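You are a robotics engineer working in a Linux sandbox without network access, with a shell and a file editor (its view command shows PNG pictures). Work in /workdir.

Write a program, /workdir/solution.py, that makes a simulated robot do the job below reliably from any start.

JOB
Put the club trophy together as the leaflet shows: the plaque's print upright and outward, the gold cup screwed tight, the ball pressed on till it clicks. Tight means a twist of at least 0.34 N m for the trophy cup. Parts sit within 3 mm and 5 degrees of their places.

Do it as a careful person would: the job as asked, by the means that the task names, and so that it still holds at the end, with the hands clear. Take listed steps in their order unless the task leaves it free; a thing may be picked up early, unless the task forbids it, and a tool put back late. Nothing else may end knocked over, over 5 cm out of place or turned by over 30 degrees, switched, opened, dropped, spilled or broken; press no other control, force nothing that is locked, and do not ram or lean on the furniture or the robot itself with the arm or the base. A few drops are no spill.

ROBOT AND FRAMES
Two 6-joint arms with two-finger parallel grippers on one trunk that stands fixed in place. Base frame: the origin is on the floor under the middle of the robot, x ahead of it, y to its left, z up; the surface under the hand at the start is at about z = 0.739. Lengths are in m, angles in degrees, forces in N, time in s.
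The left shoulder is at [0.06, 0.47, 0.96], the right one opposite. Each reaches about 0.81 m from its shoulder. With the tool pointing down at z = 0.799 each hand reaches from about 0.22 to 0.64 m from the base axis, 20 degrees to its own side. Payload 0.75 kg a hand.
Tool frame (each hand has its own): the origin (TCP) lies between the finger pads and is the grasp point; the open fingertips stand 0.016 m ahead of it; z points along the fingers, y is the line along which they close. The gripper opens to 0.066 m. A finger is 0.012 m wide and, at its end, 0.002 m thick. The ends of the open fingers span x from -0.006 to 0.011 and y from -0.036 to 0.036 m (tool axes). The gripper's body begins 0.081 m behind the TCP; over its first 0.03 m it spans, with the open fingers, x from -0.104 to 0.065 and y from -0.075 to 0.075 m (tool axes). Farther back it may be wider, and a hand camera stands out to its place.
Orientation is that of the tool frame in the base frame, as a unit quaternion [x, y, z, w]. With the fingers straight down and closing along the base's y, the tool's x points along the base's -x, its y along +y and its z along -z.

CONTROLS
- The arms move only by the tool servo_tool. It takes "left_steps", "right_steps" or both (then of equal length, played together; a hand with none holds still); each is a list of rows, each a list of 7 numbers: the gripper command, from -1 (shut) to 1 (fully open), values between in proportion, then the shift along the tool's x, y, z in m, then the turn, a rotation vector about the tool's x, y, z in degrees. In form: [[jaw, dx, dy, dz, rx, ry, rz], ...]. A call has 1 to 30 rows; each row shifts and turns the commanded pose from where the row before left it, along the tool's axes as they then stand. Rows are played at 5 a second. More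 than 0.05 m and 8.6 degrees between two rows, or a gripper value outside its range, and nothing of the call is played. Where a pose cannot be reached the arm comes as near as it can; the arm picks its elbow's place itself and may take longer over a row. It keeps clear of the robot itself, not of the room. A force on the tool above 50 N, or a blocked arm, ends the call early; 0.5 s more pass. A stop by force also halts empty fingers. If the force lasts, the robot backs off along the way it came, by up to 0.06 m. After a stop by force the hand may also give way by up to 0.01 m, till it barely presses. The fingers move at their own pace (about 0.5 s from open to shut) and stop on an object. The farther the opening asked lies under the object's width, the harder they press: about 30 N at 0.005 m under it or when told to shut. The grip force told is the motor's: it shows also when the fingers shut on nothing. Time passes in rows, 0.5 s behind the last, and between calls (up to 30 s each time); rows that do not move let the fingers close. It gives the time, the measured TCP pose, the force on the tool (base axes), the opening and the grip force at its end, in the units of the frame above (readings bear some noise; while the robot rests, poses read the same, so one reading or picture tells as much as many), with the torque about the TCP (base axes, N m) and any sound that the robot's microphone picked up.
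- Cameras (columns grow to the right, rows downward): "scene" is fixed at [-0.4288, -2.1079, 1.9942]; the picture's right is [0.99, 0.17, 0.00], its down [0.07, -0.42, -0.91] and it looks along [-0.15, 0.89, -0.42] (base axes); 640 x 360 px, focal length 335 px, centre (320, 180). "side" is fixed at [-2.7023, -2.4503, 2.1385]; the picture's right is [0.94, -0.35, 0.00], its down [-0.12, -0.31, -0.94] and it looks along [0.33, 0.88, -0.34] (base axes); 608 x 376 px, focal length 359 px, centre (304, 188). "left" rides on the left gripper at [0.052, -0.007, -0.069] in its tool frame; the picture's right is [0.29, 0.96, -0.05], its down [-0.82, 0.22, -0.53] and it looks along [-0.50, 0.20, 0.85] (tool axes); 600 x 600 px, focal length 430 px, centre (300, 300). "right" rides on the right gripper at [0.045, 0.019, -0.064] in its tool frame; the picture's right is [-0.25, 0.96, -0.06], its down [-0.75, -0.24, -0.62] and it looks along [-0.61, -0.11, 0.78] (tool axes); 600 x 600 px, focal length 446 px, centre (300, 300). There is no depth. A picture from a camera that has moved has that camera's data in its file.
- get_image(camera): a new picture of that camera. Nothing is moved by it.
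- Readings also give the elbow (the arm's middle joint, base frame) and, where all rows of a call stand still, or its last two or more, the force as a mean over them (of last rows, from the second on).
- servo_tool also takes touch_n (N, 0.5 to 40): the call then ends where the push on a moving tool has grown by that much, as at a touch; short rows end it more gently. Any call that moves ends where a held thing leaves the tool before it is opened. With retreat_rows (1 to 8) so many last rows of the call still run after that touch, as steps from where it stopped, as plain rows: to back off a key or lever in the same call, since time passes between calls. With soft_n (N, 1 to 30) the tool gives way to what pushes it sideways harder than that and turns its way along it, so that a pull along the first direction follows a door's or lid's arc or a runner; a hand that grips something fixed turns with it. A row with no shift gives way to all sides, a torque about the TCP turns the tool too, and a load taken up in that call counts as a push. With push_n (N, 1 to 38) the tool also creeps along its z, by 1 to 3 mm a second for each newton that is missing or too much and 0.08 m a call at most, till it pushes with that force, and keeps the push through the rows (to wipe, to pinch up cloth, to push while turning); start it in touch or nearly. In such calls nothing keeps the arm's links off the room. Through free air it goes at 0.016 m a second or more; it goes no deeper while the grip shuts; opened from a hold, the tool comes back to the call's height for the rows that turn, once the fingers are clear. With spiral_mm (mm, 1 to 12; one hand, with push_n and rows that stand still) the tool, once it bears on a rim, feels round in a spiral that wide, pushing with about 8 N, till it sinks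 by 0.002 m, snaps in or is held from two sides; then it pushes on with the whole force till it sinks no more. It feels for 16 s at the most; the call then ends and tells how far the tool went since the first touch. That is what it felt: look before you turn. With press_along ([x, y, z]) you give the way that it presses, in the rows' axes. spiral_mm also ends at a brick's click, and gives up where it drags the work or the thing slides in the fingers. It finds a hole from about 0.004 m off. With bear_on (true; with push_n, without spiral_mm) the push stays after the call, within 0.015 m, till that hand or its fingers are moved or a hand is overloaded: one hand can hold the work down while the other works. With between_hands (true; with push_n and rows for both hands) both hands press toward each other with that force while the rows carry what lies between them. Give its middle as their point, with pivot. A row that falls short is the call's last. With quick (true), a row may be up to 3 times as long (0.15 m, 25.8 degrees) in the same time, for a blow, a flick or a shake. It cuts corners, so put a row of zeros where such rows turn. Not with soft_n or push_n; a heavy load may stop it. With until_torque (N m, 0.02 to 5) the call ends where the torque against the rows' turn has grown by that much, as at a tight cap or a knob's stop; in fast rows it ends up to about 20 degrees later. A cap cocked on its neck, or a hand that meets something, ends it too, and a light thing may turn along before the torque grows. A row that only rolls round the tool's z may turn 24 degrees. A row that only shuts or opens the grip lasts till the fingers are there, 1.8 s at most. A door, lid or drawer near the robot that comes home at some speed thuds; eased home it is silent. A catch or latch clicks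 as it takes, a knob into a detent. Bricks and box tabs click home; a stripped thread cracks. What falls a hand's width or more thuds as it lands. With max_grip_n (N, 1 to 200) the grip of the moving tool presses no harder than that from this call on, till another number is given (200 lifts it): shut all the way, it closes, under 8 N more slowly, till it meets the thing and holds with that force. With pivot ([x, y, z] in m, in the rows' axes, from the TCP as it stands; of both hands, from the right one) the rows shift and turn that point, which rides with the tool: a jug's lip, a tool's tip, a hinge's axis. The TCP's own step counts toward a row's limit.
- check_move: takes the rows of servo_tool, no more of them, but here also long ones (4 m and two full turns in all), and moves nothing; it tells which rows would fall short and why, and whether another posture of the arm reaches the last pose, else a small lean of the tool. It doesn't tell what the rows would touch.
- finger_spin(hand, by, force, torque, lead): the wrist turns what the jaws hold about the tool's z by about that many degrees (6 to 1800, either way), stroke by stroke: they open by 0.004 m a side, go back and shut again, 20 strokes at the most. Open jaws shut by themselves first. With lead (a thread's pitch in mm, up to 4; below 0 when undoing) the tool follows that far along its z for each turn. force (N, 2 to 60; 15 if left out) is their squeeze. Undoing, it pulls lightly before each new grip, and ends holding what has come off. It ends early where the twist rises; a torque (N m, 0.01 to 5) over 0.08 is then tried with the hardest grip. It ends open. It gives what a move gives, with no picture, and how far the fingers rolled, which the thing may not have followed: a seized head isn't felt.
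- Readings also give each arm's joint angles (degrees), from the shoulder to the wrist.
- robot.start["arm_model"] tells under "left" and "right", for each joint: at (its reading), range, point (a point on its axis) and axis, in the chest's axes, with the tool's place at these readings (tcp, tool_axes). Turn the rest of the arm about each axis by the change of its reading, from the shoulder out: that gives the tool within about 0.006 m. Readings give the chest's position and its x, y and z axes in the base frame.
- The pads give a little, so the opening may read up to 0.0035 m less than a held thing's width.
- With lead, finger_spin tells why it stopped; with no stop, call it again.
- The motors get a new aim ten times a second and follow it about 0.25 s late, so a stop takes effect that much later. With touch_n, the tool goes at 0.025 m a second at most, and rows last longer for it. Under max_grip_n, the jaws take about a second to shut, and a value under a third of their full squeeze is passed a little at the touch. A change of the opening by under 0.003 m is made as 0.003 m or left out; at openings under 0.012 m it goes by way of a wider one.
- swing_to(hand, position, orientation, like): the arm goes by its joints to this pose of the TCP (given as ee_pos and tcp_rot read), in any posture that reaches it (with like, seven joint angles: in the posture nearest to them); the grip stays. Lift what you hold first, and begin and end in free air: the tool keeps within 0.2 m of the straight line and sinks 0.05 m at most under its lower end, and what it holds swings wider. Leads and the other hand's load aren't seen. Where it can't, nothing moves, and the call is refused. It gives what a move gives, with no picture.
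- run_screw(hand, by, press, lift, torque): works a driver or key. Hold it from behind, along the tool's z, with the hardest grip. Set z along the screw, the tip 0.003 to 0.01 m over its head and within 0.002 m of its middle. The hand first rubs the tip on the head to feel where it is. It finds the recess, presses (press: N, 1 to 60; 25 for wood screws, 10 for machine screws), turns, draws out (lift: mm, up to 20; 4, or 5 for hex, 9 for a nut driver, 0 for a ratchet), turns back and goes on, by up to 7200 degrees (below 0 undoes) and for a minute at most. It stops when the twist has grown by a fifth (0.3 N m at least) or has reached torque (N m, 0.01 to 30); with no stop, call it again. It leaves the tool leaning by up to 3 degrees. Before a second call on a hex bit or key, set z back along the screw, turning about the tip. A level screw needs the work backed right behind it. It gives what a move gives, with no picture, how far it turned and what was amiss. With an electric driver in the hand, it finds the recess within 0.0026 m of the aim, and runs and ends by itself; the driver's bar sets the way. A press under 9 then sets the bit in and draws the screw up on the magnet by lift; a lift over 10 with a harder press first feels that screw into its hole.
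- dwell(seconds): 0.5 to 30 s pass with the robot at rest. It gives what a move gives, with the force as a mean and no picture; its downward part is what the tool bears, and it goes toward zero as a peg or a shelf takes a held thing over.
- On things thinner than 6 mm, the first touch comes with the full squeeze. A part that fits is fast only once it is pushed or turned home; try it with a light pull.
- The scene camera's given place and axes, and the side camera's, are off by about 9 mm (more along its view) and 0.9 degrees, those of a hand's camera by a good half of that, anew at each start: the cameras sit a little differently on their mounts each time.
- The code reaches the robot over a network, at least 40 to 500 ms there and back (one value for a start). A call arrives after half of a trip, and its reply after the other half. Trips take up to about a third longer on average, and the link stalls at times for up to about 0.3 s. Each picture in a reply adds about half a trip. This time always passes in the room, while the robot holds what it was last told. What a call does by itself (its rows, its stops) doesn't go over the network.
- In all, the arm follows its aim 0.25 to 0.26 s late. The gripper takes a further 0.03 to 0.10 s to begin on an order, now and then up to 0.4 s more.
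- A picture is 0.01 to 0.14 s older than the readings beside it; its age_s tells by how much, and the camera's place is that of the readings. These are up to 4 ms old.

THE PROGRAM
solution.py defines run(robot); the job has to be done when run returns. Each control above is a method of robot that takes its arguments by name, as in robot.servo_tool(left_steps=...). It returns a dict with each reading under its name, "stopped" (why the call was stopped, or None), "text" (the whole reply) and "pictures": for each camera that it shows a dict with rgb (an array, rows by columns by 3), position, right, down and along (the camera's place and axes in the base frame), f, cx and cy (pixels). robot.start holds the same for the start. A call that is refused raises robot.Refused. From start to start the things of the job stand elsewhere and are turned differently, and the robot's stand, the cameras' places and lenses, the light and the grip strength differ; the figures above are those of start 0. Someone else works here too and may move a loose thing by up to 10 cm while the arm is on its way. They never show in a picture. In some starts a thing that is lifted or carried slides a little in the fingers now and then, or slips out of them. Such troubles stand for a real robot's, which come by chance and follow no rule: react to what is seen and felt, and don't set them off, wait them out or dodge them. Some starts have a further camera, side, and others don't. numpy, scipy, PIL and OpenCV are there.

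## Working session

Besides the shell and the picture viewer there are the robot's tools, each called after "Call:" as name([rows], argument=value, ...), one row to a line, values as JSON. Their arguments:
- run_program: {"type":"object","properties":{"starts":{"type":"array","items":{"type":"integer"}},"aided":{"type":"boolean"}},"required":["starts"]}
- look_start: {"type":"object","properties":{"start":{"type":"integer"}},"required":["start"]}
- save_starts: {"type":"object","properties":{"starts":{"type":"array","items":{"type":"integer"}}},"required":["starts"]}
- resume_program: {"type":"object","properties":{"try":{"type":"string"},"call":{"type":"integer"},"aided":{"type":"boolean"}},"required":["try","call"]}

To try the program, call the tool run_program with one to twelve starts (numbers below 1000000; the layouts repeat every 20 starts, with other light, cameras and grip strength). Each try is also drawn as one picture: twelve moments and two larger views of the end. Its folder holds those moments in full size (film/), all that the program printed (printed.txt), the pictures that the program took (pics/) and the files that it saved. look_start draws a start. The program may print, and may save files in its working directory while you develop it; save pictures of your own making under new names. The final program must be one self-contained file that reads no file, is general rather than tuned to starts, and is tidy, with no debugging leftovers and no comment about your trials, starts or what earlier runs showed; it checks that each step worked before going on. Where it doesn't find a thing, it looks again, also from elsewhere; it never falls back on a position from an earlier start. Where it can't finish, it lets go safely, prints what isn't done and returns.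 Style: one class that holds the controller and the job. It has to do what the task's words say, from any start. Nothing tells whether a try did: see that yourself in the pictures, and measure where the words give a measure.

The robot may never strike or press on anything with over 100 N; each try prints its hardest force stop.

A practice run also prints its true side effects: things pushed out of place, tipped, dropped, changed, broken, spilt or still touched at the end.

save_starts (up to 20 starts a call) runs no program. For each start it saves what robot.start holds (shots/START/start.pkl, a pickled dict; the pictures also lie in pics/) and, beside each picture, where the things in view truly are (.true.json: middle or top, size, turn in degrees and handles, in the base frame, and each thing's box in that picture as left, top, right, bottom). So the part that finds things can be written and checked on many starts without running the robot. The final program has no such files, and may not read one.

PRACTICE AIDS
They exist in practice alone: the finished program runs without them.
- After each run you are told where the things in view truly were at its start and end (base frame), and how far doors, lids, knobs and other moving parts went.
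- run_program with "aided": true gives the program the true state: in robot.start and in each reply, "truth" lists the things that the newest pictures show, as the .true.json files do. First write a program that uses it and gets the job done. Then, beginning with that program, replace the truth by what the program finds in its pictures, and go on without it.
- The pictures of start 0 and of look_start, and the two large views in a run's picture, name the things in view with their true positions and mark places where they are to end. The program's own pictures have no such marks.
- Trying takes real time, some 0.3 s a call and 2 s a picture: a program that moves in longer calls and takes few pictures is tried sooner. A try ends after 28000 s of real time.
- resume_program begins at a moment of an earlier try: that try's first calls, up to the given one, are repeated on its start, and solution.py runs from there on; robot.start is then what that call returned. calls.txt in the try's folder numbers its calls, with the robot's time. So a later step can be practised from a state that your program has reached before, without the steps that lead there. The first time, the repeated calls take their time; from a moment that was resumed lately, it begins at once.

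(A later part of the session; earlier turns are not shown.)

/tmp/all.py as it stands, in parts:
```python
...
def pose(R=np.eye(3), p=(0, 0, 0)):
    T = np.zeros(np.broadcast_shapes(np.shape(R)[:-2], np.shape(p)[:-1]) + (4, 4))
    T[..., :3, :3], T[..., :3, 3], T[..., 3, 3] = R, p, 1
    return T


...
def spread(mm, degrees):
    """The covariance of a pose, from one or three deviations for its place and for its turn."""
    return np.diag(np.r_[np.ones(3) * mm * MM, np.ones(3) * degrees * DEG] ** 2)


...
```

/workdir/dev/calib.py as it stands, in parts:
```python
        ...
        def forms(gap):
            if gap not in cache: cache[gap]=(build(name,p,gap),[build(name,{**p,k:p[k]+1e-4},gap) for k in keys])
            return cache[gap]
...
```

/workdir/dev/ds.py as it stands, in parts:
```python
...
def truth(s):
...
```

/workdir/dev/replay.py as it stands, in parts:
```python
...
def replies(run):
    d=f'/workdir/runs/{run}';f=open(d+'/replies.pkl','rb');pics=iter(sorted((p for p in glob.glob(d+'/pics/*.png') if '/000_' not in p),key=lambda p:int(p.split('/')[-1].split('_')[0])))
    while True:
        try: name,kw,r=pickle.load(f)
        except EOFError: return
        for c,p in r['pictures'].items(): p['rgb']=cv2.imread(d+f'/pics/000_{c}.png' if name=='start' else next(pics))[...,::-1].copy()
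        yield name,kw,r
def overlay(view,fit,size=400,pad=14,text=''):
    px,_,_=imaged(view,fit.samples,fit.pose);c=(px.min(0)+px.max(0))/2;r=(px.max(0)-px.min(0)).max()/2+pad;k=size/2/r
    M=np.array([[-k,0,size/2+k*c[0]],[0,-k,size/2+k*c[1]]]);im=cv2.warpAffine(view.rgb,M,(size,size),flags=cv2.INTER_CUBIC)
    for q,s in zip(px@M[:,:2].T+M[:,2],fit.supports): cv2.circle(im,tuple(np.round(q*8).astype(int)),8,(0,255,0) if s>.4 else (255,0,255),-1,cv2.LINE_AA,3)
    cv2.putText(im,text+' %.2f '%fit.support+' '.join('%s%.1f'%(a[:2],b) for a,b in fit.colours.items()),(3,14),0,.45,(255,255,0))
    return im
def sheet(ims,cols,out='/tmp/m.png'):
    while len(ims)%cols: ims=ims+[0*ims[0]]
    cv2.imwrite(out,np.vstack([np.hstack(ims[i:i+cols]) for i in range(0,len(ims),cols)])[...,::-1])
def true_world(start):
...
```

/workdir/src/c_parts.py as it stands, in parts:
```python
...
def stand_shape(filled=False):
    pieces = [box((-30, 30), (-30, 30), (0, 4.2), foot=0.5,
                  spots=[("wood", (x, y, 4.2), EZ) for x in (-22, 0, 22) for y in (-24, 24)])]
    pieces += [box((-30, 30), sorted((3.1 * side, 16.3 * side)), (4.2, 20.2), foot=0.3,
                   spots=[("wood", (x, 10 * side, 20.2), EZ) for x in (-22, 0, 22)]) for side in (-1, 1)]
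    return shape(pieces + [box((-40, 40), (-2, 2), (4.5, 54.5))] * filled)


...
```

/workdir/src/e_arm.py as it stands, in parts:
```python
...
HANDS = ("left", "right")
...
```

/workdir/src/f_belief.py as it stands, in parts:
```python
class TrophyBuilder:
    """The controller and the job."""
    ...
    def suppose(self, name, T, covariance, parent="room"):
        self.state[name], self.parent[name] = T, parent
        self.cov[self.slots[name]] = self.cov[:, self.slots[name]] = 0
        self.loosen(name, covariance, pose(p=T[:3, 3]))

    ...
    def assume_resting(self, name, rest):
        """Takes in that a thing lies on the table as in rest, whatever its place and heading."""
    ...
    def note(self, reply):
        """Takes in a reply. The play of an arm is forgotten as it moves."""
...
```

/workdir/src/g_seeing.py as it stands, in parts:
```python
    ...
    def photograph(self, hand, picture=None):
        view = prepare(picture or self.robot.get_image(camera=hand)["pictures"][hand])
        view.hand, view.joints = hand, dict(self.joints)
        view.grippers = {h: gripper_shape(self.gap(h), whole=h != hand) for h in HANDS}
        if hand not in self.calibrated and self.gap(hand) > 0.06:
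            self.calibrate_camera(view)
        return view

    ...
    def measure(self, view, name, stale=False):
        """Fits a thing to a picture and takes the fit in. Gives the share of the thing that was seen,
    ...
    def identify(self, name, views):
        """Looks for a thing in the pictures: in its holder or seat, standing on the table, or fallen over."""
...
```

```bash
cd /workdir && cat src/j_job.py src/k_run.py; cat dev/rec.py dev/full.py dev/ed.py dev/pics.py dev/replay.py dev/build.py
```

```text
    # ------------------------------------------------------------ the base

    def rod(self):
        return self.place("base") @ shift(y=ROD_Y * MM * self.size)

    def choose_site(self):
        """Chooses where the rod is to stand so that both arms work at ease. Gives the loose parts in the way."""
        rod, slot = self.rod()[:2, 3], self.goal("plaque")[:2, 3]
        sites = np.array([rod, *itertools.product(np.arange(0.26, 0.45, 0.01), np.arange(-0.1, 0.105, 0.01))])
        moves, shoulders = sites - rod, np.array([T[:2, 3] for T in SHOULDER.values()])
        reach = cdist(sites, shoulders)
        slot_reach = norm(slot + moves - shoulders[norm(shoulders - self.middle("plaque")[:2], axis=1).argmin()], axis=1)
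        deck = self.footprint("base")[:, 0].min() + moves[:, 0] - DECK.corners[:, 0].max()
        excess = [(reach.min(1) - 0.515) / 0.02, (reach.max(1) - 0.56) / 0.03, (slot_reach - 0.53) / 0.02, 2 - deck / 0.015]
        cost = (np.maximum(excess, 0) ** 2).sum(0) + moves.any(1) + 5 * norm(moves, axis=1)
        blocks = {}
        for name in self.things():
            if name != "base":
                points = self.footprint(name) - np.linspace(0, 1, 8)[:, None, None, None] * moves[:, None]
                local = (points - self.place("base")[:2, 3]) @ self.place("base")[:2, :2] / self.size
                room = norm(np.maximum(np.abs(local - self.forms["base"].middle[:2]) - self.forms["base"].half[:2], 0), axis=-1)
                room = room.min(-1)
                blocked = room.min(0) < np.minimum(room[0] - 1e-6, 0.018)
                if name in RELAYS:
                    front = np.abs(local[-1] - SEATS["plaque"].pose[:2, 3])
                    blocks[name] = blocked | (front < (0.04, 0.03)).all(-1).any(-1) & (name in ("cup", "column"))
                    cost += 2 * blocks[name]
                else:
                    cost += np.where(blocked, np.inf, 2 * ramp(room[-1], 0.04, 0) ** 2)
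        self.site = sites[cost.argmin()]
        return [name for name in blocks if blocks[name][cost.argmin()]]

    def drag(self):
        """Slides the base to its site by the foot of the rod."""
        def move():
            return np.r_[self.site - self.rod()[:2, 3], 0]

        leans = np.array([-55, -45, -35, -25, 25, 35, 45, 55])
        grips = (shift(0, ROD_Y * MM * self.size, 0.06 * self.size) @ about_z(np.arange(0, 360, 10))[:, None]
                 @ about_y(180 + leans) @ inv(PADS)).reshape(-1, 4, 4)
        tools, gap = self.place("base") @ grips, self.opening(ROD_WIDTH)
        costs = [self.effort(hand, [tools @ shift(z=-back) for back in (0, 0.025, 0.055)], gap, [OTHER[hand]])
                 + self.effort(hand, [pose(p=share * move()) @ tools @ shift(z=-back) for share, back in
                                      ((0, 0), (0.5, 0), (1, 0), (1, 0.055))], gap, [OTHER[hand], "base"])
                 + 1 + tools[:, 2, 2] - np.abs(tools[:, :3, 1] @ unit(move())) for hand in HANDS]
        if not np.isfinite(costs).any():
            raise RuntimeError("no hand can slide the base")
        i, j = np.unravel_index(np.argmin(costs), np.shape(costs))
        hand = HANDS[i]
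        self.park(OTHER[hand])
        self.approach(hand, "base", grips[j], gap)
        self.widths[hand] = ROD_WIDTH
        self.set_jaws(hand, 0)
        start, way = self.tool(hand), move()
        try:
            if self.grasped(hand):
                self.glide(hand, pose(p=way) @ start, 5 * MM, 5 * unit(way))
                self.follow(hand, [self.joints[hand]], TOUCH)
        finally:
            self.state["base"] = shift(*(self.tool(hand) - start)[:2, 3]) @ self.state["base"]
            self.loosen("base", spread((3, 3, 0), (0, 0, 12)), self.rod())
            self.withdraw(hand)
        view = self.inspect("base")
        self.require(view, "base")
        self.inspect("base", [view])

    def set_up_base(self):
        """Makes the next move towards having the base within easy reach."""
        in_the_way = self.choose_site()
        if in_the_way:
            self.fetch(in_the_way[0], aside=True)
        elif norm(self.site - self.rod()[:2, 3]) > 5 * MM:
            self.drag()
        else:
            self.done.append("base")

    # ------------------------------------------------------------ making parts fast

    def come_from_above(self, name, grip, gap):
        """Brings the better placed hand straight down onto a seated part, its wrist mid-range, and names it."""
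        grips = about_z(np.arange(0, 360, 5)) @ grip
        options = []
        for hand in HANDS:
            tools = self.goal(name) @ grips
            cost = self.effort(hand, [tools, tools @ shift(z=-0.055)], gap, (name, OTHER[hand]))
            cost += 0.1 * np.abs(np.nan_to_num(self.solve(hand, tools)[:, 5])) + 10 * norm((tools[0] - SHOULDER[hand])[:2, 3])
            options.append((cost.min(), hand, tools[cost.argmin()]))
        _, hand, tool = min(options, key=lambda option: option[0])
        self.park(OTHER[hand])
        seat = pose(self.goal(name)[:3, :3], self.place(name)[:3, 3]) @ inv(self.goal(name))
        self.approach(hand, name, inv(self.place(name)) @ seat @ tool, gap, 0.6 * MM)
        return hand

    def twist(self, hand):
        """The clockwise torque of a hand that points down."""
        return -np.dot(self.reply[hand + "_moment"], forward(hand, self.joints[hand])[:3, 2])

    def screw(self):
        """Runs the cup down its thread by the wrist alone. Then tightens it, leaning on it so that the base stays put."""
        def roll(to, force, **stops):
            end = np.r_[self.joints[hand][:5], SENSE[hand] * to * DEG]
            return self.follow(hand, resample(hand, [self.joints[hand], end], 1, 7.5 * DEG), -force * EZ, **stops)

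        def regrip(at):
            self.follow(hand, [self.joints[hand]], TOUCH)
            self.set_jaws(hand, FULL_GAP)
            roll(at, 0)
            self.set_jaws(hand, 0)
            if not self.grasped(hand):
                raise RuntimeError("the fingers missed the cup")

        hand = self.come_from_above("cup", shift(z=0.052 * self.size) @ about_y(180) @ shift(z=-0.008), FULL_GAP)
        self.widths[hand] = KINDS["cup"].grips[0].width
        reached = 0.0
        try:
            for _ in range(11):
                regrip(-150)
                if roll(150, 4, until_torque=0.15):
                    break
            regrip(-20)
            for step in range(24):
                roll(SENSE[hand] * self.joints[hand][5] / DEG + min(1.5 + 0.5 * step, 5), min(10 + 2 * step, 26))
                reached = max(reached, self.twist(hand))
                if reached > AMPLE_TWIST:
                    break
            self.follow(hand, [self.joints[hand]], TOUCH)
        finally:
            self.loosen("base", spread((2, 2, 0), (0, 0, 12)), self.rod())
            self.unsettle("cup")
            self.withdraw(hand)
        self.require(self.inspect("base"), "base")
        if reached < AMPLE_TWIST - 0.1:
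            raise RuntimeError("the cup isn't tight yet")

    def press(self):
        """Presses the ball down with the fingertips, ever harder, till it clicks."""
        above = shift(z=GLOBE.sphere * self.size + 0.019) @ about_y(180)
        hand = self.come_from_above("ball", above, 0)
        self.glide(hand, shift(z=-4 * MM) @ self.tool(hand), 2 * MM, TOUCH)
        try:
            for force in range(6, 60, 4):
                self.follow(hand, [self.joints[hand]] * 2, -force * EZ)
                if self.clicked or self.reply[hand + "_contact_force"][2] > 41:
                    break
        finally:
            self.unsettle("ball")
            self.glide(hand, shift(z=0.04) @ self.tool(hand), force=TOUCH)
        if not self.clicked:
            raise RuntimeError("the ball didn't click")

    # ------------------------------------------------------------ the job

    def seated(self, name, proud=0.0):
        """Whether pictures show a part in its seat. If the first one doesn't, others are taken."""
        views = []
        while len(views) < 3:
            views.append(self.inspect(name, views, (35, 25, 50, 65)))
            T = inv(self.goal(name)) @ self.place(name)
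            fits = norm(T[:2, 3]) < 3 * MM and T[2, 3] < proud * self.size + 2.5 * MM
            if views[-1].seen[name] > 0 and fits and (name == "ball" or angle(T[:3, 2], EZ) < 5 * DEG):
                return True
        if sum(view.seen[name] for view in views) < 0:
            self.lose(name)
        return False

    def fetch(self, name, aside=False):
        """Takes a part in a grip that suits its seat or, failing that or if it is to go aside, a place on the table."""
        seated = self.parent[name] != "room"
        if self.forms[name] is GLOBE and not seated:
            self.find_peg()
        views = []
        while self.forms[name] is BLANK and len(views) < 3 and not (views and self.place(name)[2, 1] > 0.6):
            views.append(self.inspect(name, views, (45, 35, 55, 70), -4 * self.place(name)[:3, 1]))
            self.read_print(views[-1])
        start = self.place(name)
        plan = self.transfer(name, start, seated=seated, detour=np.inf if name in RELAYS else DETOUR)
        if name in RELAYS and (aside or plan.cost > DETOUR):
            stop = self.relay(name, lambda T: self.transfer(name, start, T, seated).cost)
            plan = self.transfer(name, start, stop, seated)
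        self.pick(name, plan)

    def deliver(self, hand, name):
        if self.forms[name] is BLANK:
            self.show_print(hand)
        elif self.leaving(hand, name, self.goal(name), seated=True)[0] < DETOUR:
            self.insert(hand, name)
        elif name in RELAYS:
            self.put_down(hand, name)
        else:
            self.hand_over(hand, name)

    def secure(self, name):
        """Checks a part that was put in, and makes it fast."""
        fasten = dict(cup=self.screw, ball=self.press).get(name)
        if not self.seated(name, SEATS[name].proud):
            self.fetch(name)
            return
        if fasten:
            fasten()
            if not self.seated(name):
                raise RuntimeError(f"the {name} isn't home")
        self.done.append(name)

    def advance(self, name):
        """Makes the next move of a step, whatever has happened so far."""
        for hand in HANDS:
            if self.held(hand) and not self.grasped(hand):
                self.lose(self.held(hand))
        self.find_missing()
        for hand in HANDS:
            if self.held(hand) not in (None, name):
                self.put_down(hand, self.held(hand))
        if name == "base":
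            self.set_up_base()
        elif self.parent[name] == "room":
            self.fetch(name)
        elif self.parent[name] in HANDS:
            self.deliver(self.parent[name], name)
        else:
            self.secure(name)

    def accomplish(self, name):
        """Keeps at a step until it is done or hopeless, and tells which."""
        for _ in range(PATIENCE):
            try:
                self.advance(name)
            except (RuntimeError, self.robot.Refused) as trouble:
                print(f"{name}: {trouble}")
            except LookupError as trouble:
                print(trouble)
                break
            if name in self.done:
                break
        return name in self.done

    def stand_back(self, hand):
        """Lowers what a hand still holds onto a free place, lets go and takes the hand away."""
        name = self.held(hand)
        if name:
            lowest = self.corners(name)[:, 2].min()
            down = shift(*self.free_spots(name)[0] - self.middle(name)[:2], self.table - lowest) @ self.tool(hand)
            self.travel(hand, shift(z=0.03) @ down)
            self.glide(hand, down, 3 * MM, TOUCH)
            self.release(hand, name, "room")
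        self.park(hand)

    def build(self):
        for hand in HANDS:
            self.photograph(hand, self.robot.start["pictures"][hand])
            self.anchor(hand)
        steps = ["base", *SEATS]
        all(self.accomplish(name) for name in steps)
        for hand in sorted(HANDS, key=lambda h: bool(self.held(h))):
            try:
                self.stand_back(hand)
            except (RuntimeError, LookupError, self.robot.Refused) as trouble:
                print(f"the {hand} hand isn't clear: {trouble}")
        left = [name for name in SEATS if name not in self.done]
        print("Not done: " + ", ".join(left) if left else "The trophy is put together.")
def run(robot):
    TrophyBuilder(robot).build()
import pickle,time,traceback,os
np.set_printoptions(precision=2,suppress=True,linewidth=220)
cv2.setNumThreads(1)
LOG=open('log.txt','w')
def log(*a): print(*a,file=LOG,flush=True)
class Recorder:
    def __init__(s,robot):
        s.r=robot;s.start=robot.start;s.Refused=robot.Refused;s.n=0;s.f=open('replies.pkl','wb');s.save('start',{},s.start);s.truth={}
    def save(s,name,kw,r):
        r=dict(r);r['pictures']={c:{k:v for k,v in p.items() if k!='rgb'} for c,p in r['pictures'].items()}
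        pickle.dump((name,kw,r),s.f);s.f.flush()
    def __getattr__(s,name):
        def call(**kw):
            r=getattr(s.r,name)(**kw);s.n+=1;s.save(name,kw,r)
            extra=[l for l in r['text'].split('\n') if l and not l.startswith(('t:','left_','right_','chest','head','left joints','right joints','stops so far'))]
            if extra and name!='get_image': log('  >>',s.n,name,str(extra)[:230])
            return r
        return call
def fmt(d): return '[%s | %s]'%(' '.join('%.1f'%x for x in d[:3]/MM),' '.join('%.1f'%x for x in d[3:]/DEG))
class Dev(TrophyBuilder):
    fits=[]
    def rel(s,n):
        T=inv(s.goal(n))@s.place(n);d=offset(T,pose())
        if n!='plaque': d[3:]=np.cross(EZ,T[:3,2])
        d[:2]=apply(T,SEATS[n].tip*s.size*EZ)[:2]
        return fmt(d)
    def look(s,hand,*names):
        s.txt='';v=super().look(hand,*names);n=s.held('left') or s.held('right')
        log(s.robot.n,'look',hand,s.txt,(n+' '+s.rel(n)) if n in SEATS and SEATS[n].host in s.parent else '');return v
    def measure(s,view,name,stale=False):
        global LAST
        LAST=[];s.uns=0;a=s.in_view(view,s.place(name));r=super().measure(view,name,stale);b=s.in_view(view,s.place(name))
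        if r and not stale:
            f=max([f for f in LAST if f],key=merit,default=None);m=s.forms[name].middle
            s.txt=getattr(s,'txt','')+' %s(%.1f s%.2f d%.1f%s)'%(name[:3],r,f.support if f else 0,norm(apply(a,m)-apply(b,m))/MM,'!'*(s.uns-1))
            if f: pickle.dump((s.robot.n,name,r,imaged(view,f.samples,f.pose)[0].astype('f4'),f.supports.astype('f2'),f.support,f.colours),FITS);FITS.flush()
        return r
    def unsettle(s,*a): s.uns=getattr(s,'uns',0)+1;return super().unsettle(*a)
    def settle(s,hand,T,tip,tol):
        n=s.robot.n;e=lambda:fmt(offset(inv(T@tip)@s.tool(hand)@tip,pose()));a=e();super().settle(hand,T,tip,tol)
        if s.robot.n>n: log(s.robot.n,' settle',s.robot.n-n,a,'->',e())
    def glide(s,hand,T,*a,**k):
        super().glide(hand,T,*a,**k);n=s.held(hand)
        log(s.robot.n,' glide',fmt(offset(s.tool(hand),T)),'F',s.reply[hand+'_contact_force'],'gap %.1f'%(s.gap(hand)/MM),s.rel(n) if n in SEATS and SEATS[n].host in s.parent else '')
FITS=open('fits.pkl','wb');LAST=[];_locate=locate
def locate(*a,**k):
    f=_locate(*a,**k);LAST.append(f);return f
def _wrap(m):
    def f(s,*a,**k):
        x=[v for v in a if isinstance(v,str)]
        if m=='pick': x+=[a[1].hand,'cost %.1f tilt %.0f'%(a[1].cost,angle(a[1].grip[:3,2],-EZ)/DEG),(a[1].grip@PADS)[:3,3].round(3)*1e3,'at',s.middle(a[0]).round(3)*1e3,'up %.2f'%s.place(a[0])[2,2]]
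        if m=='drag': x+=[s.rod()[:2,3],s.site]
        log(s.robot.n,'==',m,*x,'t %.0f cpu %.0f'%(s.reply['t'],time.process_time()))
        try: r=getattr(TrophyBuilder,m)(s,*a,**k)
        except Exception as e:
            if not hasattr(e,'told'): log(s.robot.n,'XX',m,repr(e),'<',*[f.name for f in traceback.extract_tb(e.__traceback__)[2:] if f.name!='f']);e.told=1
            raise
        if m=='seated': log(s.robot.n,'== seated?',a[0],r,s.rel(a[0]))
        if m=='identify': log(s.robot.n,'== found?',a[0],s.parent.get(a[0]),*([s.middle(a[0]).round(3)*1e3,s.place(a[0])[:3,2]] if s.known(a[0]) else []))
        return r
    return f
for _m in 'survey identify find_peg pick insert release put_down screw press drag hand_over show_print read_print seated'.split():
    if hasattr(TrophyBuilder,_m): setattr(Dev,_m,_wrap(_m))
def _twist(s,h):
    t=TrophyBuilder.twist(s,h);log(s.robot.n,' twist %.2f q6 %.1f'%(t,s.joints[h][5]/DEG),s.reply[h+'_contact_force'],'z %.1f'%(s.tool(h)[2,3]/MM));return t
Dev.twist=_twist
def _adv(s,n):
    keep(s,str(s.robot.n))
    try: TrophyBuilder.advance(s,n)
    except (KeyError,IndexError) as e: log(traceback.format_exc());raise ValueError(e)
    except Exception as e:
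        if not hasattr(e,'told'): log(s.robot.n,'XX',repr(e),'<',*[f.name for f in traceback.extract_tb(e.__traceback__)[2:] if f.name!='f'])
        raise
Dev.advance=_adv
_let=lettering
def lettering(*a):
    r=_let(*a);log('== lettering',r);return r
START=int(os.getcwd().split('start')[-1].split('_')[0])
def seed(robot):
    import sys;sys.path.insert(0,'/workdir/dev');src=open('/workdir/dev/replay.py').read();exec(src[src.index('def true_world'):],globals())
    b=Dev(Recorder(robot))
    for h in HANDS: b.photograph(h,robot.start['pictures'][h]);b.anchor(h)
    s,tz,W=true_world(START)
    b.assume(lambda:np.array([b.size-s,b.table-tz]),[.01,.002])
    for n in KINDS:
        b.suppose(n,W[n],spread((3,3,1.5),(.3,.3,1)))
        if KINDS[n].rests is not None: b.assume_resting(n,KINDS[n].rests[0])
    if b.place('rack')[0,1]<0: b.state['rack']=b.state['rack']@about_z(180)
    b.forms['ball']=GLOBE
    for h in HANDS: b.park(h)
    return b
def keep(b,tag):
    pickle.dump({k:v for k,v in b.__dict__.items() if k!='robot'},open('state_%s.pkl'%tag,'wb'))
def revive(robot,run,tag):
    b=Dev.__new__(Dev);b.__dict__.update(pickle.load(open('/workdir/runs/%s_start%d/state_%s.pkl'%(run,START,tag),'rb')));b.robot=Recorder(robot);return b
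def run(robot):
    b=Dev(Recorder(robot));b.build();log('== END',b.done);keep(b,'end')
import glob
def sub(a,b):
    hits=[f for f in glob.glob('/workdir/src/*.py') if a in open(f).read()]
    assert len(hits)==1 and open(hits[0]).read().count(a)==1,(hits,a[:70])
    s=open(hits[0]).read();open(hits[0],'w').write(s.replace(a,b))
def method(name,text):
    """replace a whole def"""
    import re
    for f in glob.glob('/workdir/src/*.py'):
        s=open(f).read();m=re.search(r'^( *)def %s\('%name,s,re.M)
        if m:
            e=re.compile(r'\n\n+(?= {0,%d}\S)'%len(m.group(1))).search(s,m.end())
            end=e.start() if e else len(s.rstrip('\n'))
            open(f,'w').write(s[:m.start()]+text.strip('\n')+s[end:] if text else s[:m.start()]+(s[e.end():] if e else ''));return
    raise KeyError(name)
# pics.py run cols size call[:x,y,r]... -> /tmp/m.png ; draws the logged fits with -f
import sys
exec(open('/workdir/dev/replay.py').read())
a=[x for x in sys.argv[1:] if x!='-f'];run,cols,size=a[0],int(a[1]),int(a[2]);P={i:list(r['pictures'].values())[0]['rgb'] for i,(n,kw,r) in enumerate(replies(run)) if r['pictures']}
F=[];f=open(f'/workdir/runs/{run}/fits.pkl','rb')
while 1:
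    try: F.append(pickle.load(f))
    except EOFError: break
ims=[]
for s in a[3:]:
    n=int(s.split(':')[0]);x,y,r=300,300,300;t=''
    if ':' in s:
        o=s.split(':')[1]
        if o[0].isdigit(): x,y,r=map(float,o.split(','));x,y=599-x,599-y
        else: px=[g[3] for g in F if g[0]==n and g[1].startswith(o)][0];x,y=(px.min(0)+px.max(0))/2;r=np.ptp(px,axis=0).max()/2+25
    k=size/2/r;M=np.array([[-k,0,size/2+k*x],[0,-k,size/2+k*y]]);im=cv2.warpAffine((255*(P[n]/255)**.7).astype('u1'),M,(size,size),flags=cv2.INTER_CUBIC)
    for g in F:
        if g[0]==n and '-f' in sys.argv:
            t+=' %s %.2f'%(g[1][:3],g[5])
            for q,v in zip(g[3]@M[:,:2].T+M[:,2],g[4]): cv2.circle(im,tuple(np.round(q*8).astype(int)),7,(0,255,0) if v>.4 else (255,0,255),-1,cv2.LINE_AA,3)
    cv2.putText(im,str(n)+t,(3,14),0,.45,(255,255,0));ims.append(im)
sheet(ims,cols)
# offline helpers: load the sources, replay a run's replies
import glob,pickle,sys,time,os
os.environ['OMP_NUM_THREADS']=os.environ['OPENBLAS_NUM_THREADS']='1'
sys.path.insert(0,'/workdir/dev')
_src='\n\n'.join(open(f).read() for f in sorted(glob.glob('/workdir/src/*.py')));open('/tmp/all.py','w').write(_src)
exec(compile(_src,'/tmp/all.py','exec'))
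cv2.setNumThreads(1)
np.set_printoptions(precision=2,suppress=True,linewidth=220)
def replies(run):
    d=f'/workdir/runs/{run}';f=open(d+'/replies.pkl','rb');pics=iter(sorted((p for p in glob.glob(d+'/pics/*.png') if '/000_' not in p),key=lambda p:int(p.split('/')[-1].split('_')[0])))
    while True:
        try: name,kw,r=pickle.load(f)
        except EOFError: return
        for c,p in r['pictures'].items(): p['rgb']=cv2.imread(d+f'/pics/000_{c}.png' if name=='start' else next(pics))[...,::-1].copy()
        yield name,kw,r
def overlay(view,fit,size=400,pad=14,text=''):
    px,_,_=imaged(view,fit.samples,fit.pose);c=(px.min(0)+px.max(0))/2;r=(px.max(0)-px.min(0)).max()/2+pad;k=size/2/r
    M=np.array([[-k,0,size/2+k*c[0]],[0,-k,size/2+k*c[1]]]);im=cv2.warpAffine(view.rgb,M,(size,size),flags=cv2.INTER_CUBIC)
    for q,s in zip(px@M[:,:2].T+M[:,2],fit.supports): cv2.circle(im,tuple(np.round(q*8).astype(int)),8,(0,255,0) if s>.4 else (255,0,255),-1,cv2.LINE_AA,3)
    cv2.putText(im,text+' %.2f '%fit.support+' '.join('%s%.1f'%(a[:2],b) for a,b in fit.colours.items()),(3,14),0,.45,(255,255,0))
    return im
def sheet(ims,cols,out='/tmp/m.png'):
    while len(ims)%cols: ims=ims+[0*ims[0]]
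    cv2.imwrite(out,np.vstack([np.hstack(ims[i:i+cols]) for i in range(0,len(ims),cols)])[...,::-1])
def true_world(start):
    import ds
    T=ds.truth(start if start<40 else start%20);U=ds.truth(start%20);T.update({k:U[k] for k in U if k[:3]=='cue' or k not in T});s=np.mean([T['base']['size'][0]/.13,T['cue0']['size'][2]/.17]);tz=T['base']['foot_top_z'][0]
    W={k:shift(*t['centre'][:2],t['foot_top_z'][0])@about_z(t['yaw']) for k,t in T.items()}
    W['base']=W['base']@shift(0,.005*s);W['stand']=W['plaque']@shift(z=-.005*s);W['rack']=W['cue1']@shift(z=-.005*s)
    W['first cue'],W['second cue']=W['cue0'],W['cue1']
    if 'ball' in T: W['ball'][2,3]=tz+.017*s
    return s,tz,W
# build.py [suffix files...] -> solution.py
import sys,glob
parts=[open(f).read().rstrip('\n') for f in sorted(glob.glob('/workdir/src/*.py'))+sys.argv[1:]]
out=parts[0]
for p in parts[1:]: out+=('\n\n' if p.startswith('    ') else '\n\n\n')+p
open('/workdir/solution.py','w').write(out+'\n');compile(out,'solution.py','exec');print(out.count('\n')+1,'lines')
```

```bash
cd /workdir && python dev/build.py dev/rec.py dev/full.py
```

```text
1980 lines
```

Call:
run_program(starts=[6,11], aided=true)

```text
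start 6: the program ran to its end; ended at 212 s after 65 calls; force stops 0; side effects: none; picture: runs/017_start6/film.png
truly, at the start (base frame, m): trophy base middle [0.365, -0.009, 0.801], turned 13.0 degrees; model cue middle [0.398, -0.183, 0.831], turned -94.0 degrees; model cue middle [0.394, -0.24, 0.831], turned -94.0 degrees; trophy column middle [0.362, 0.287, 0.769], turned 54.0 degrees; marble disc middle [0.234, 0.086, 0.744], turned -3.0 degrees; plaque middle [0.266, -0.202, 0.769], turned -94.0 degrees; trophy cup middle [0.249, 0.202, 0.769], turned 119.0 degrees; ball finial middle [0.223, -0.164, 0.758], turned 82.0 degrees; trophy leaflet middle [0.626, 0.228, 0.873], turned -95.0 degrees; wiring chart middle [0.582, -0.217, 0.873], turned 86.0 degrees
truly, at the end (base frame, m): trophy base middle [0.365, -0.009, 0.801], turned 13.0 degrees; model cue middle [0.398, -0.183, 0.831], turned -94.0 degrees; model cue middle [0.394, -0.24, 0.831], turned -94.0 degrees; trophy column middle [0.362, 0.287, 0.769], turned 54.0 degrees; marble disc middle [0.234, 0.086, 0.744], turned -3.0 degrees; plaque middle [0.266, -0.202, 0.769], turned -94.0 degrees; trophy cup middle [0.249, 0.202, 0.769], turned 119.0 degrees; ball finial middle [0.223, -0.164, 0.758], turned 82.0 degrees; polisher leaflet middle [0.564, -0.553, 0.873], turned -4.0 degrees; wiring chart middle [0.582, -0.217, 0.873], turned 86.0 degrees
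can't find the rack or the first cue or the second cue
Not done: plaque, column, disc, cup, ball, first cue, second cue

start 11: the program ran to its end; ended at 196 s after 64 calls; force stops 0; side effects: none; picture: runs/017_start11/film.png
truly, at the start (base frame, m): trophy base middle [0.3, 0.057, 0.801], turned -7.0 degrees; model cue middle [0.364, -0.256, 0.83], turned -94.0 degrees; model cue middle [0.36, -0.31, 0.83], turned -94.0 degrees; trophy column middle [0.315, 0.194, 0.77], turned -74.0 degrees; marble disc middle [0.403, 0.15, 0.746], turned 96.0 degrees; plaque middle [0.256, -0.253, 0.77], turned -94.0 degrees; trophy cup middle [0.366, -0.184, 0.77], turned 127.0 degrees; ball finial middle [0.306, -0.405, 0.755], turned 138.0 degrees; trophy leaflet middle [0.585, 0.151, 0.864], turned -89.0 degrees; wiring chart middle [0.548, -0.29, 0.864], turned 86.0 degrees
truly, at the end (base frame, m): trophy base middle [0.3, 0.057, 0.801], turned -7.0 degrees; model cue middle [0.364, -0.256, 0.83], turned -94.0 degrees; model cue middle [0.36, -0.31, 0.83], turned -94.0 degrees; trophy column middle [0.315, 0.194, 0.77], turned -74.0 degrees; marble disc middle [0.403, 0.15, 0.746], turned 96.0 degrees; plaque middle [0.256, -0.253, 0.77], turned -94.0 degrees; trophy cup middle [0.366, -0.184, 0.77], turned 127.0 degrees; ball finial middle [0.306, -0.405, 0.755], turned 138.0 degrees; wiring chart middle [0.548, -0.29, 0.864], turned 86.0 degrees
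can't find the stand or the plaque
Not done: plaque, column, disc, cup, ball, first cue, second cue
```

```bash
cd /workdir && cat runs/017_start6/log.txt | cut -c1-200 | head -50; cat runs/017_start11/log.txt | cut -c1-200 | head -40
```

```text
2 == survey t 2 cpu 1
24 == identify ball t 55 cpu 2
24 == found? ball None
24 == identify column t 55 cpu 4
24 == found? column room [368. 290. 770.] [ 0. -0.  1.]
24 == identify cup t 55 cpu 4
24 == found? cup room [256. 203. 768.] [-0. -0.  1.]
24 == identify disc t 55 cpu 5
24 == found? disc None
24 == identify rack t 55 cpu 6
24 == found? rack None
24 == identify base t 55 cpu 18
24 == found? base room [369. -10. 804.] [-0.  0.  1.]
24 == identify stand t 55 cpu 40
24 == found? stand room [ 266. -203.  751.] [-0.  0.  1.]
24 == identify plaque t 55 cpu 50
24 == found? plaque room [ 265. -203.  770.] [-0.01  0.    1.  ]
24 == identify first cue t 55 cpu 50
24 == found? first cue None
24 == identify second cue t 55 cpu 73
24 == found? second cue None
24 == survey t 55 cpu 96
45 == identify ball t 136 cpu 99
45 == found? ball None
45 == identify disc t 136 cpu 100
45 == found? disc room [235.  84. 747.] [0. 0. 1.]
45 == identify rack t 136 cpu 101
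45 == found? rack None
45 == identify first cue t 136 cpu 113
45 == found? first cue None
45 == identify second cue t 136 cpu 134
45 == found? second cue None
45 == survey t 136 cpu 156
65 == identify ball t 212 cpu 158
65 == found? ball room [ 223. -161.  757.] [-0.  0.  1.]
65 == identify rack t 212 cpu 160
65 == found? rack None
65 == identify first cue t 212 cpu 172
65 == found? first cue None
65 == identify second cue t 212 cpu 195
65 == found? second cue None
65 XX LookupError("can't find the rack or the first cue or the second cue") < find_missing
== END []
2 == survey t 2 cpu 1
24 == identify ball t 50 cpu 2
24 == found? ball room [ 316. -409.  758.] [ 0. -0.  1.]
24 == identify column t 50 cpu 2
24 == found? column room [307. 195. 773.] [0. 0. 1.]
24 == identify cup t 50 cpu 3
24 == found? cup room [ 368. -179.  771.] [0. 0. 1.]
24 == identify disc t 50 cpu 4
24 == found? disc room [401. 153. 746.] [-0. -0.  1.]
24 == identify rack t 50 cpu 5
24 == found? rack room [ 363. -306.  753.] [-0.  0.  1.]
24 == identify base t 50 cpu 15
24 == found? base room [300.  59. 801.] [ 0. -0.  1.]
24 == identify stand t 50 cpu 35
24 == found? stand None
24 == identify plaque t 50 cpu 48
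24 == found? plaque None
24 == identify first cue t 50 cpu 67
24 == found? first cue room [ 367. -251.  829.] [ 0.01 -0.01  1.  ]
24 == identify second cue t 50 cpu 67
24 == found? second cue room [ 364. -306.  827.] [0.01 0.01 1.  ]
24 == survey t 50 cpu 67
44 == identify stand t 124 cpu 71
44 == found? stand None
44 == identify plaque t 124 cpu 82
44 == found? plaque None
44 == survey t 124 cpu 99
64 == identify stand t 196 cpu 103
64 == found? stand None
64 == identify plaque t 196 cpu 114
64 == found? plaque None
64 XX LookupError("can't find the stand or the plaque") < find_missing
== END []
```

```bash
cd /workdir && grep -n get_image runs/017_start6/calls.txt | head -12 | cut -c1-60; ls /tmp/*.py old 2>/dev/null | head -60
```

```text
5:5 10.1 s get_image
7:7 14.6 s get_image
9:9 20.1 s get_image
11:11 23.2 s get_image
13:13 28.1 s get_image
15:15 32.8 s get_image
17:17 37.3 s get_image
19:19 42.8 s get_image
21:21 45.9 s get_image
23:23 50.8 s get_image
26:26 87.0 s get_image
28:28 91.7 s get_image
/tmp/a.py
/tmp/all.py
/tmp/b.py
/tmp/ba.py
/tmp/c.py
/tmp/e.py
/tmp/f.py
/tmp/p.py
/tmp/t.py

old:
a_geom.py
b_shapes.py
d_vision.py
```

```bash
cd /workdir && python dev/pics.py 017_start6 5 320 5 7 9 11 13 15 17 19 21 23; cat /tmp/f.py | head -40
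```

```text
import sys;sys.path.insert(0,'/workdir/dev')
from calib import *
# carve the inner-face plane and cross sections by averaging dark masks over all cameras
V=[]
for s in range(40):
    d=pickle.load(open(f'shots/{s}/start.pkl','rb'))
    for h in ('left','right'):
        P=d['pictures'][h];V.append((inv(ds.cam(P))@ds.tool(d,h),P['f'],(P['rgb'].max(2)<50).astype(np.float32),d[h+'_finger_gap']))
for st in (0,1,2,3,6,14):
    for d in ds.load(st):
        if d['tag']=='jaw':
            P=d['pic'];h=d['hand'];V.append((inv(ds.cam(P))@ds.tool(d['read'],h),P['f'],(P['rgb'].max(2)<50).astype(np.float32),d['read'][h+'_finger_gap']))
def occ(X):
    a=0;n=0
    for T,f,m,gap in V:
        for g in(-1,1):
            Y=X*MM;Y[...,1]=g*(Y[...,1]+gap/2);Y=apply(T,Y);uv=(Y[...,:2]/Y[...,2:]*f+299.5).astype(np.float32)
            a=a+cv2.remap(m,uv[...,0],uv[...,1],1);n=n+cv2.remap(m*0+1,uv[...,0],uv[...,1],1)
    im=cv2.cvtColor((255*(a/(n+1e-3))**2).astype(np.uint8),cv2.COLOR_GRAY2RGB);im[::50]=(255,0,0);im[:,::50]=(255,0,0);return im
u,v=np.meshgrid(np.arange(400)/5,np.arange(400)/5)
ims=[occ(np.dstack([u-40,0*u,v-55]))]+[occ(np.dstack([u-40,v-20,0*u+z])) for z in (10,-5,-20,-35)]
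sheet(ims,5,'/tmp/a.png')
d=pickle.load(open(f'shots/0/start.pkl','rb'))
for h,pts in (('left',[(1,216,281),(1,231,250),(1,193,0),(-1,518,354),(-1,517,313),(-1,600,175)]),('right',[(1,210,413),(1,205,367),(1,0,10),(-1,512,328),(-1,489,295),(-1,545,0)])):
    P=d['pictures'][h];X=inv(ds.tool(d,h))@ds.cam(P)
    for g,a,b in pts:
        r=X[:3,:3]@[(300-a)/P['f'],(300-b)/P['f'],1];print(h,g,(X[:3,3]+r*(g*.033-X[1,3])/r[1])*1000)
im=cv2.imread('runs/005_start2/pics/161_right.png')[::-1,::-1];im2=cv2.imread('runs/005_start2/pics/165_right.png')[::-1,::-1]
g=lambda a:(255*(cv2.resize(a,None,fx=3,fy=3,interpolation=2)/255.)**.6).astype(np.uint8)
b=np.hstack([g(im[260:500,160:400]),g(im2[260:500,160:400])]);a=cv2.imread('/tmp/a.png')
cv2.imwrite('/tmp/a.png',np.vstack([a,np.pad(b,((0,0),(0,2000-1440),(0,0)))]))
```

View /tmp/m.png

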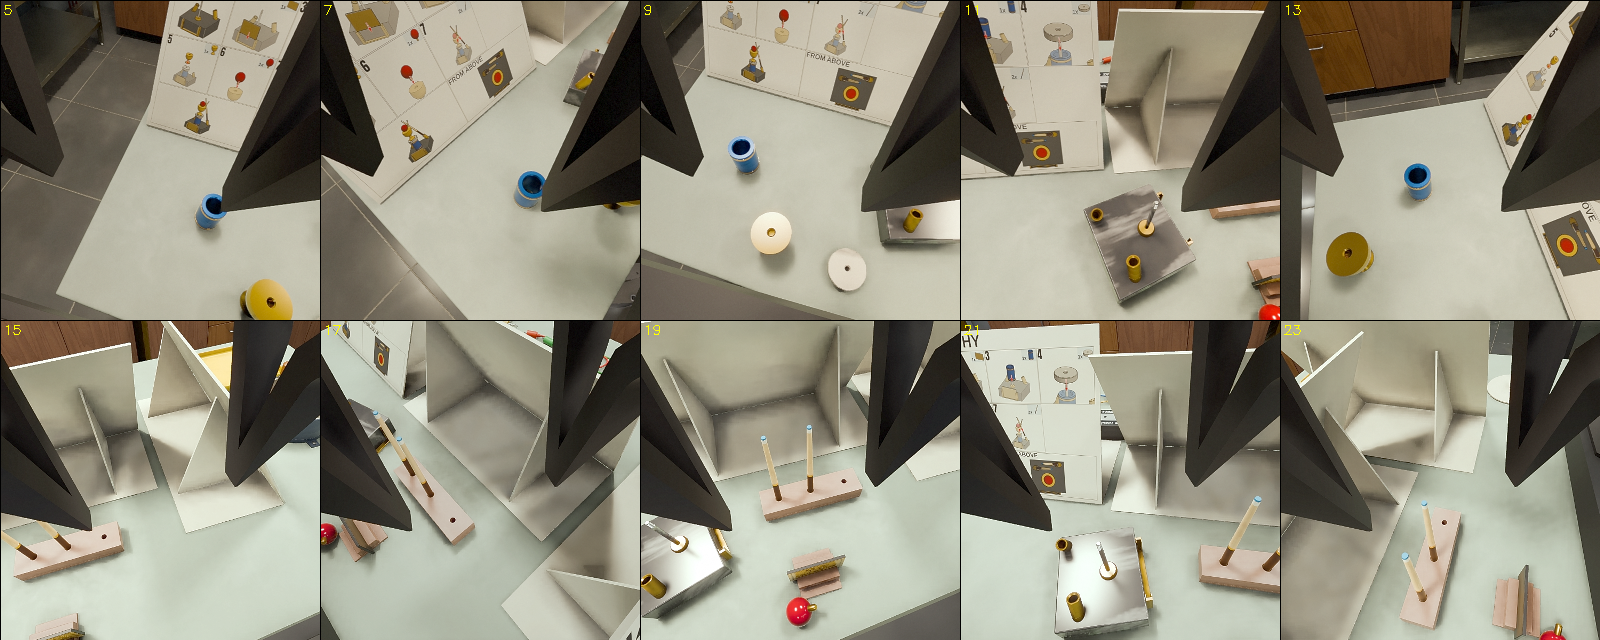

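```bash
cd /workdir && cat > dev/off.py <<'EOF'
# offline survey: B,views=load(run)
exec(open('/workdir/dev/replay.py').read())
def load(run,upto=24):
    R=replies(run);_,_,st=next(R)
    b=TrophyBuilder(Record(start=st));views=[]
    for h in HANDS: b.photograph(h,st['pictures'][h])
    for i,(n,kw,r) in enumerate(R):
        if i+1>upto: break
        if n=='get_image': v=b.photograph(kw['camera'],r['pictures'][kw['camera']]);v.n=i+1;views.append(v)
        else: b.note(r)
    return b,views
EOF
cat > /tmp/a.py <<'EOF'
exec(open('/workdir/dev/off.py').read())
_l=locate
def locate(*a,**k):
    f=_l(*a,**k)
    if f and SHOW: print('   view',a[0].n,'sup %.2f share %.2f'%(f.support,f.share),f.colours);IMS.append(overlay(a[0],f,300))
    return f
IMS=[]
for run,st,name in (('017_start6',6,'rack'),('017_start11',11,'stand')):
    SHOW=0
    b,V=load(run);s,tz,W=true_world(st)
    for n in ('column','cup','base'): b.identify(n,V)
    b.forms['stand']=stand_shape(True)
    SHOW=1;b.suppose(name,W[name],spread(10,3));b.assume_resting(name,pose())
    for v in V: print(v.n,b.measure(v,name,True))
sheet(IMS[::2],5)
EOF
python /tmp/a.py
```

```text
5 0.0
7 0.0
9 0.0
   view 11 sup 0.90 share 0.34 {}
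11 0.3423076923076923
13 0.0
   view 15 sup 0.78 share 0.97 {'wood': 0.26942047476768494}
   view 15 sup 0.79 share 0.97 {'wood': 0.26942047476768494}
15 -0.9730769230769231
   view 17 sup 0.78 share 1.00 {'wood': 0.2764849066734314}
   view 17 sup 0.79 share 1.00 {'wood': 0.2764849066734314}
17 -1.0
   view 19 sup 0.82 share 1.00 {'wood': 0.21892139315605164}
   view 19 sup 0.82 share 1.00 {'wood': 0.21892139315605164}
19 -1.0
   view 21 sup 0.83 share 0.59 {'wood': 0.4951103925704956}
21 0.5868725868725869
   view 23 sup 0.79 share 1.00 {'wood': 0.1956620067358017}
   view 23 sup 0.79 share 1.00 {'wood': 0.1956620067358017}
23 -1.0
5 0.0
7 0.0
9 0.0
   view 11 sup 0.26 share 0.28 {'wood': 0.0}
   view 11 sup 0.32 share 0.28 {'wood': 0.0}
11 -0.25769230769230766
13 0.0
15 0.0
   view 17 sup 0.43 share 0.34 {'wood': 1.0}
   view 17 sup 0.43 share 0.34 {'wood': 1.0}
17 -0.4153846153846154
   view 19 sup 0.54 share 0.77 {'wood': 0.859647810459137}
   view 19 sup 0.55 share 0.77 {'wood': 0.859647810459137}
19 0.7692307692307693
21 0.0
   view 23 sup 0.41 share 0.76 {'wood': 1.0}
   view 23 sup 0.35 share 0.77 {'wood': 1.0}
23 -0.7644787644787645
```

View /tmp/m.png

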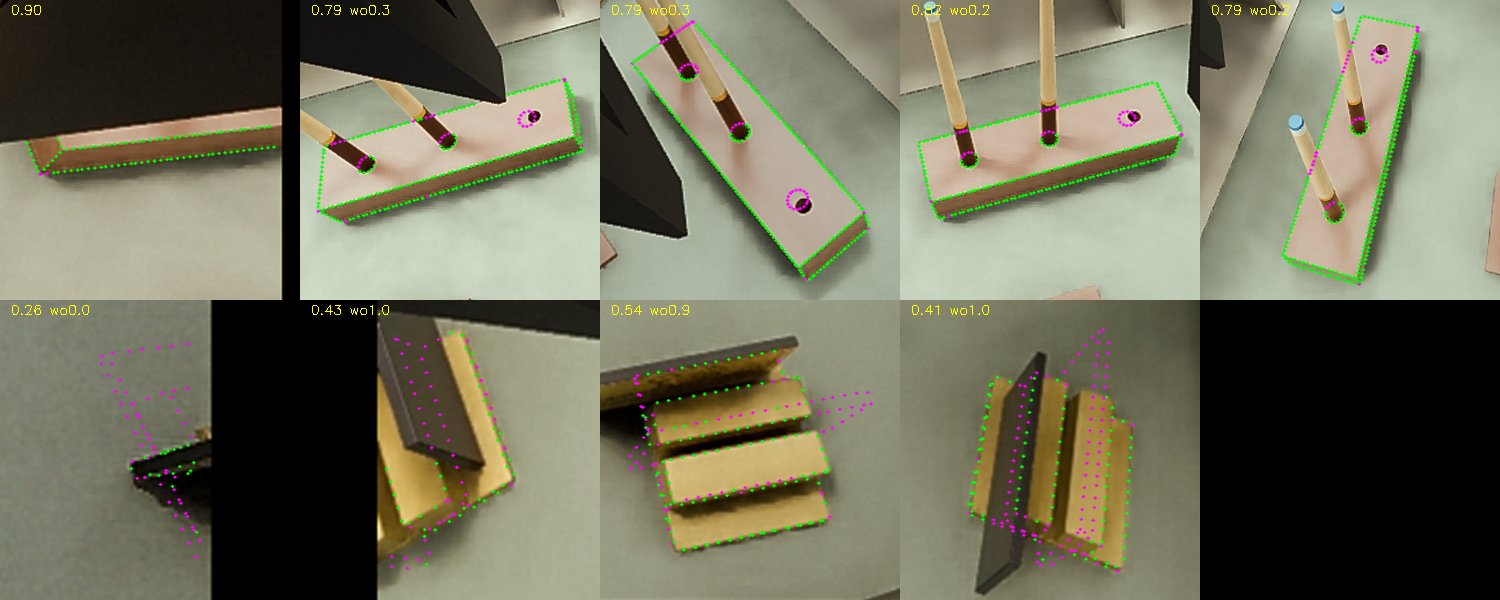

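```bash
cd /workdir && cat dev/ds.py; python - <<'EOF'
exec(open('/workdir/dev/replay.py').read())
import ds,json
for st in (11,31):
    T=ds.truth(st);print(st,T['plaque'])
ims=[]
for st in (11,31):
    d=pickle.load(open(f'shots/{st}/start.pkl','rb'))
    ims.append(cv2.resize(d['pictures']['right']['rgb'][::-1,::-1],(450,450)))
for run in ('011_start31','017_start11'):
    P=[r['pictures']['right']['rgb'] for n,kw,r in replies(run) if n=='get_image' and kw['camera']=='right']
    ims.append(cv2.resize(P[2 if run[2]=='7' else 1][::-1,::-1],(450,450)))
sheet(ims,4)
EOF
cat runs/017_start11/printed.txt; ls runs/017_start11
```

```text
import pickle,glob,json,numpy as np,sys
sys.path.insert(0,'/workdir/dev')
from kin import *
def truth(s):
    T={}
    for c in ('scene','left','right'):
        n=0
        for t in json.load(open(f'/workdir/shots/{s}/pics/000_{c}.true.json'))['things']:
            k=t['name'].split()[-1]
            if k=='cue': k='cue%d'%n;n+=1
            if k=='finial':k='ball'
            T.setdefault(k,t)
    return T
def load(s): return pickle.load(open(f'/workdir/runs/005_start{s}/data.pkl','rb'))
def proj(P,C,X):
    Y=(np.atleast_2d(X)-C[:3,3])@C[:3,:3];return Y[:,:2]/Y[:,2:]*P['f']+300
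11 {'name': 'plaque', 'centre': [0.256, -0.253, 0.77], 'size': [0.08, 0.004, 0.05], 'yaw': -94.0, 'tilt': 0, 'foot_top_z': [0.745, 0.795], 'box': [169, 247, 185, 259]}
31 {'name': 'plaque', 'centre': [0.256, -0.253, 0.77], 'size': [0.08, 0.004, 0.05], 'yaw': -94.0, 'tilt': 0, 'foot_top_z': [0.745, 0.795], 'box': [423, 257, 427, 273]}
can't find the stand or the plaque
Not done: plaque, column, disc, cup, ball, first cue, second cue
calls.txt
film
film.png
fits.pkl
log.txt
pics
printed.txt
replies.pkl
solution.py
state_2.pkl
state_end.pkl
```

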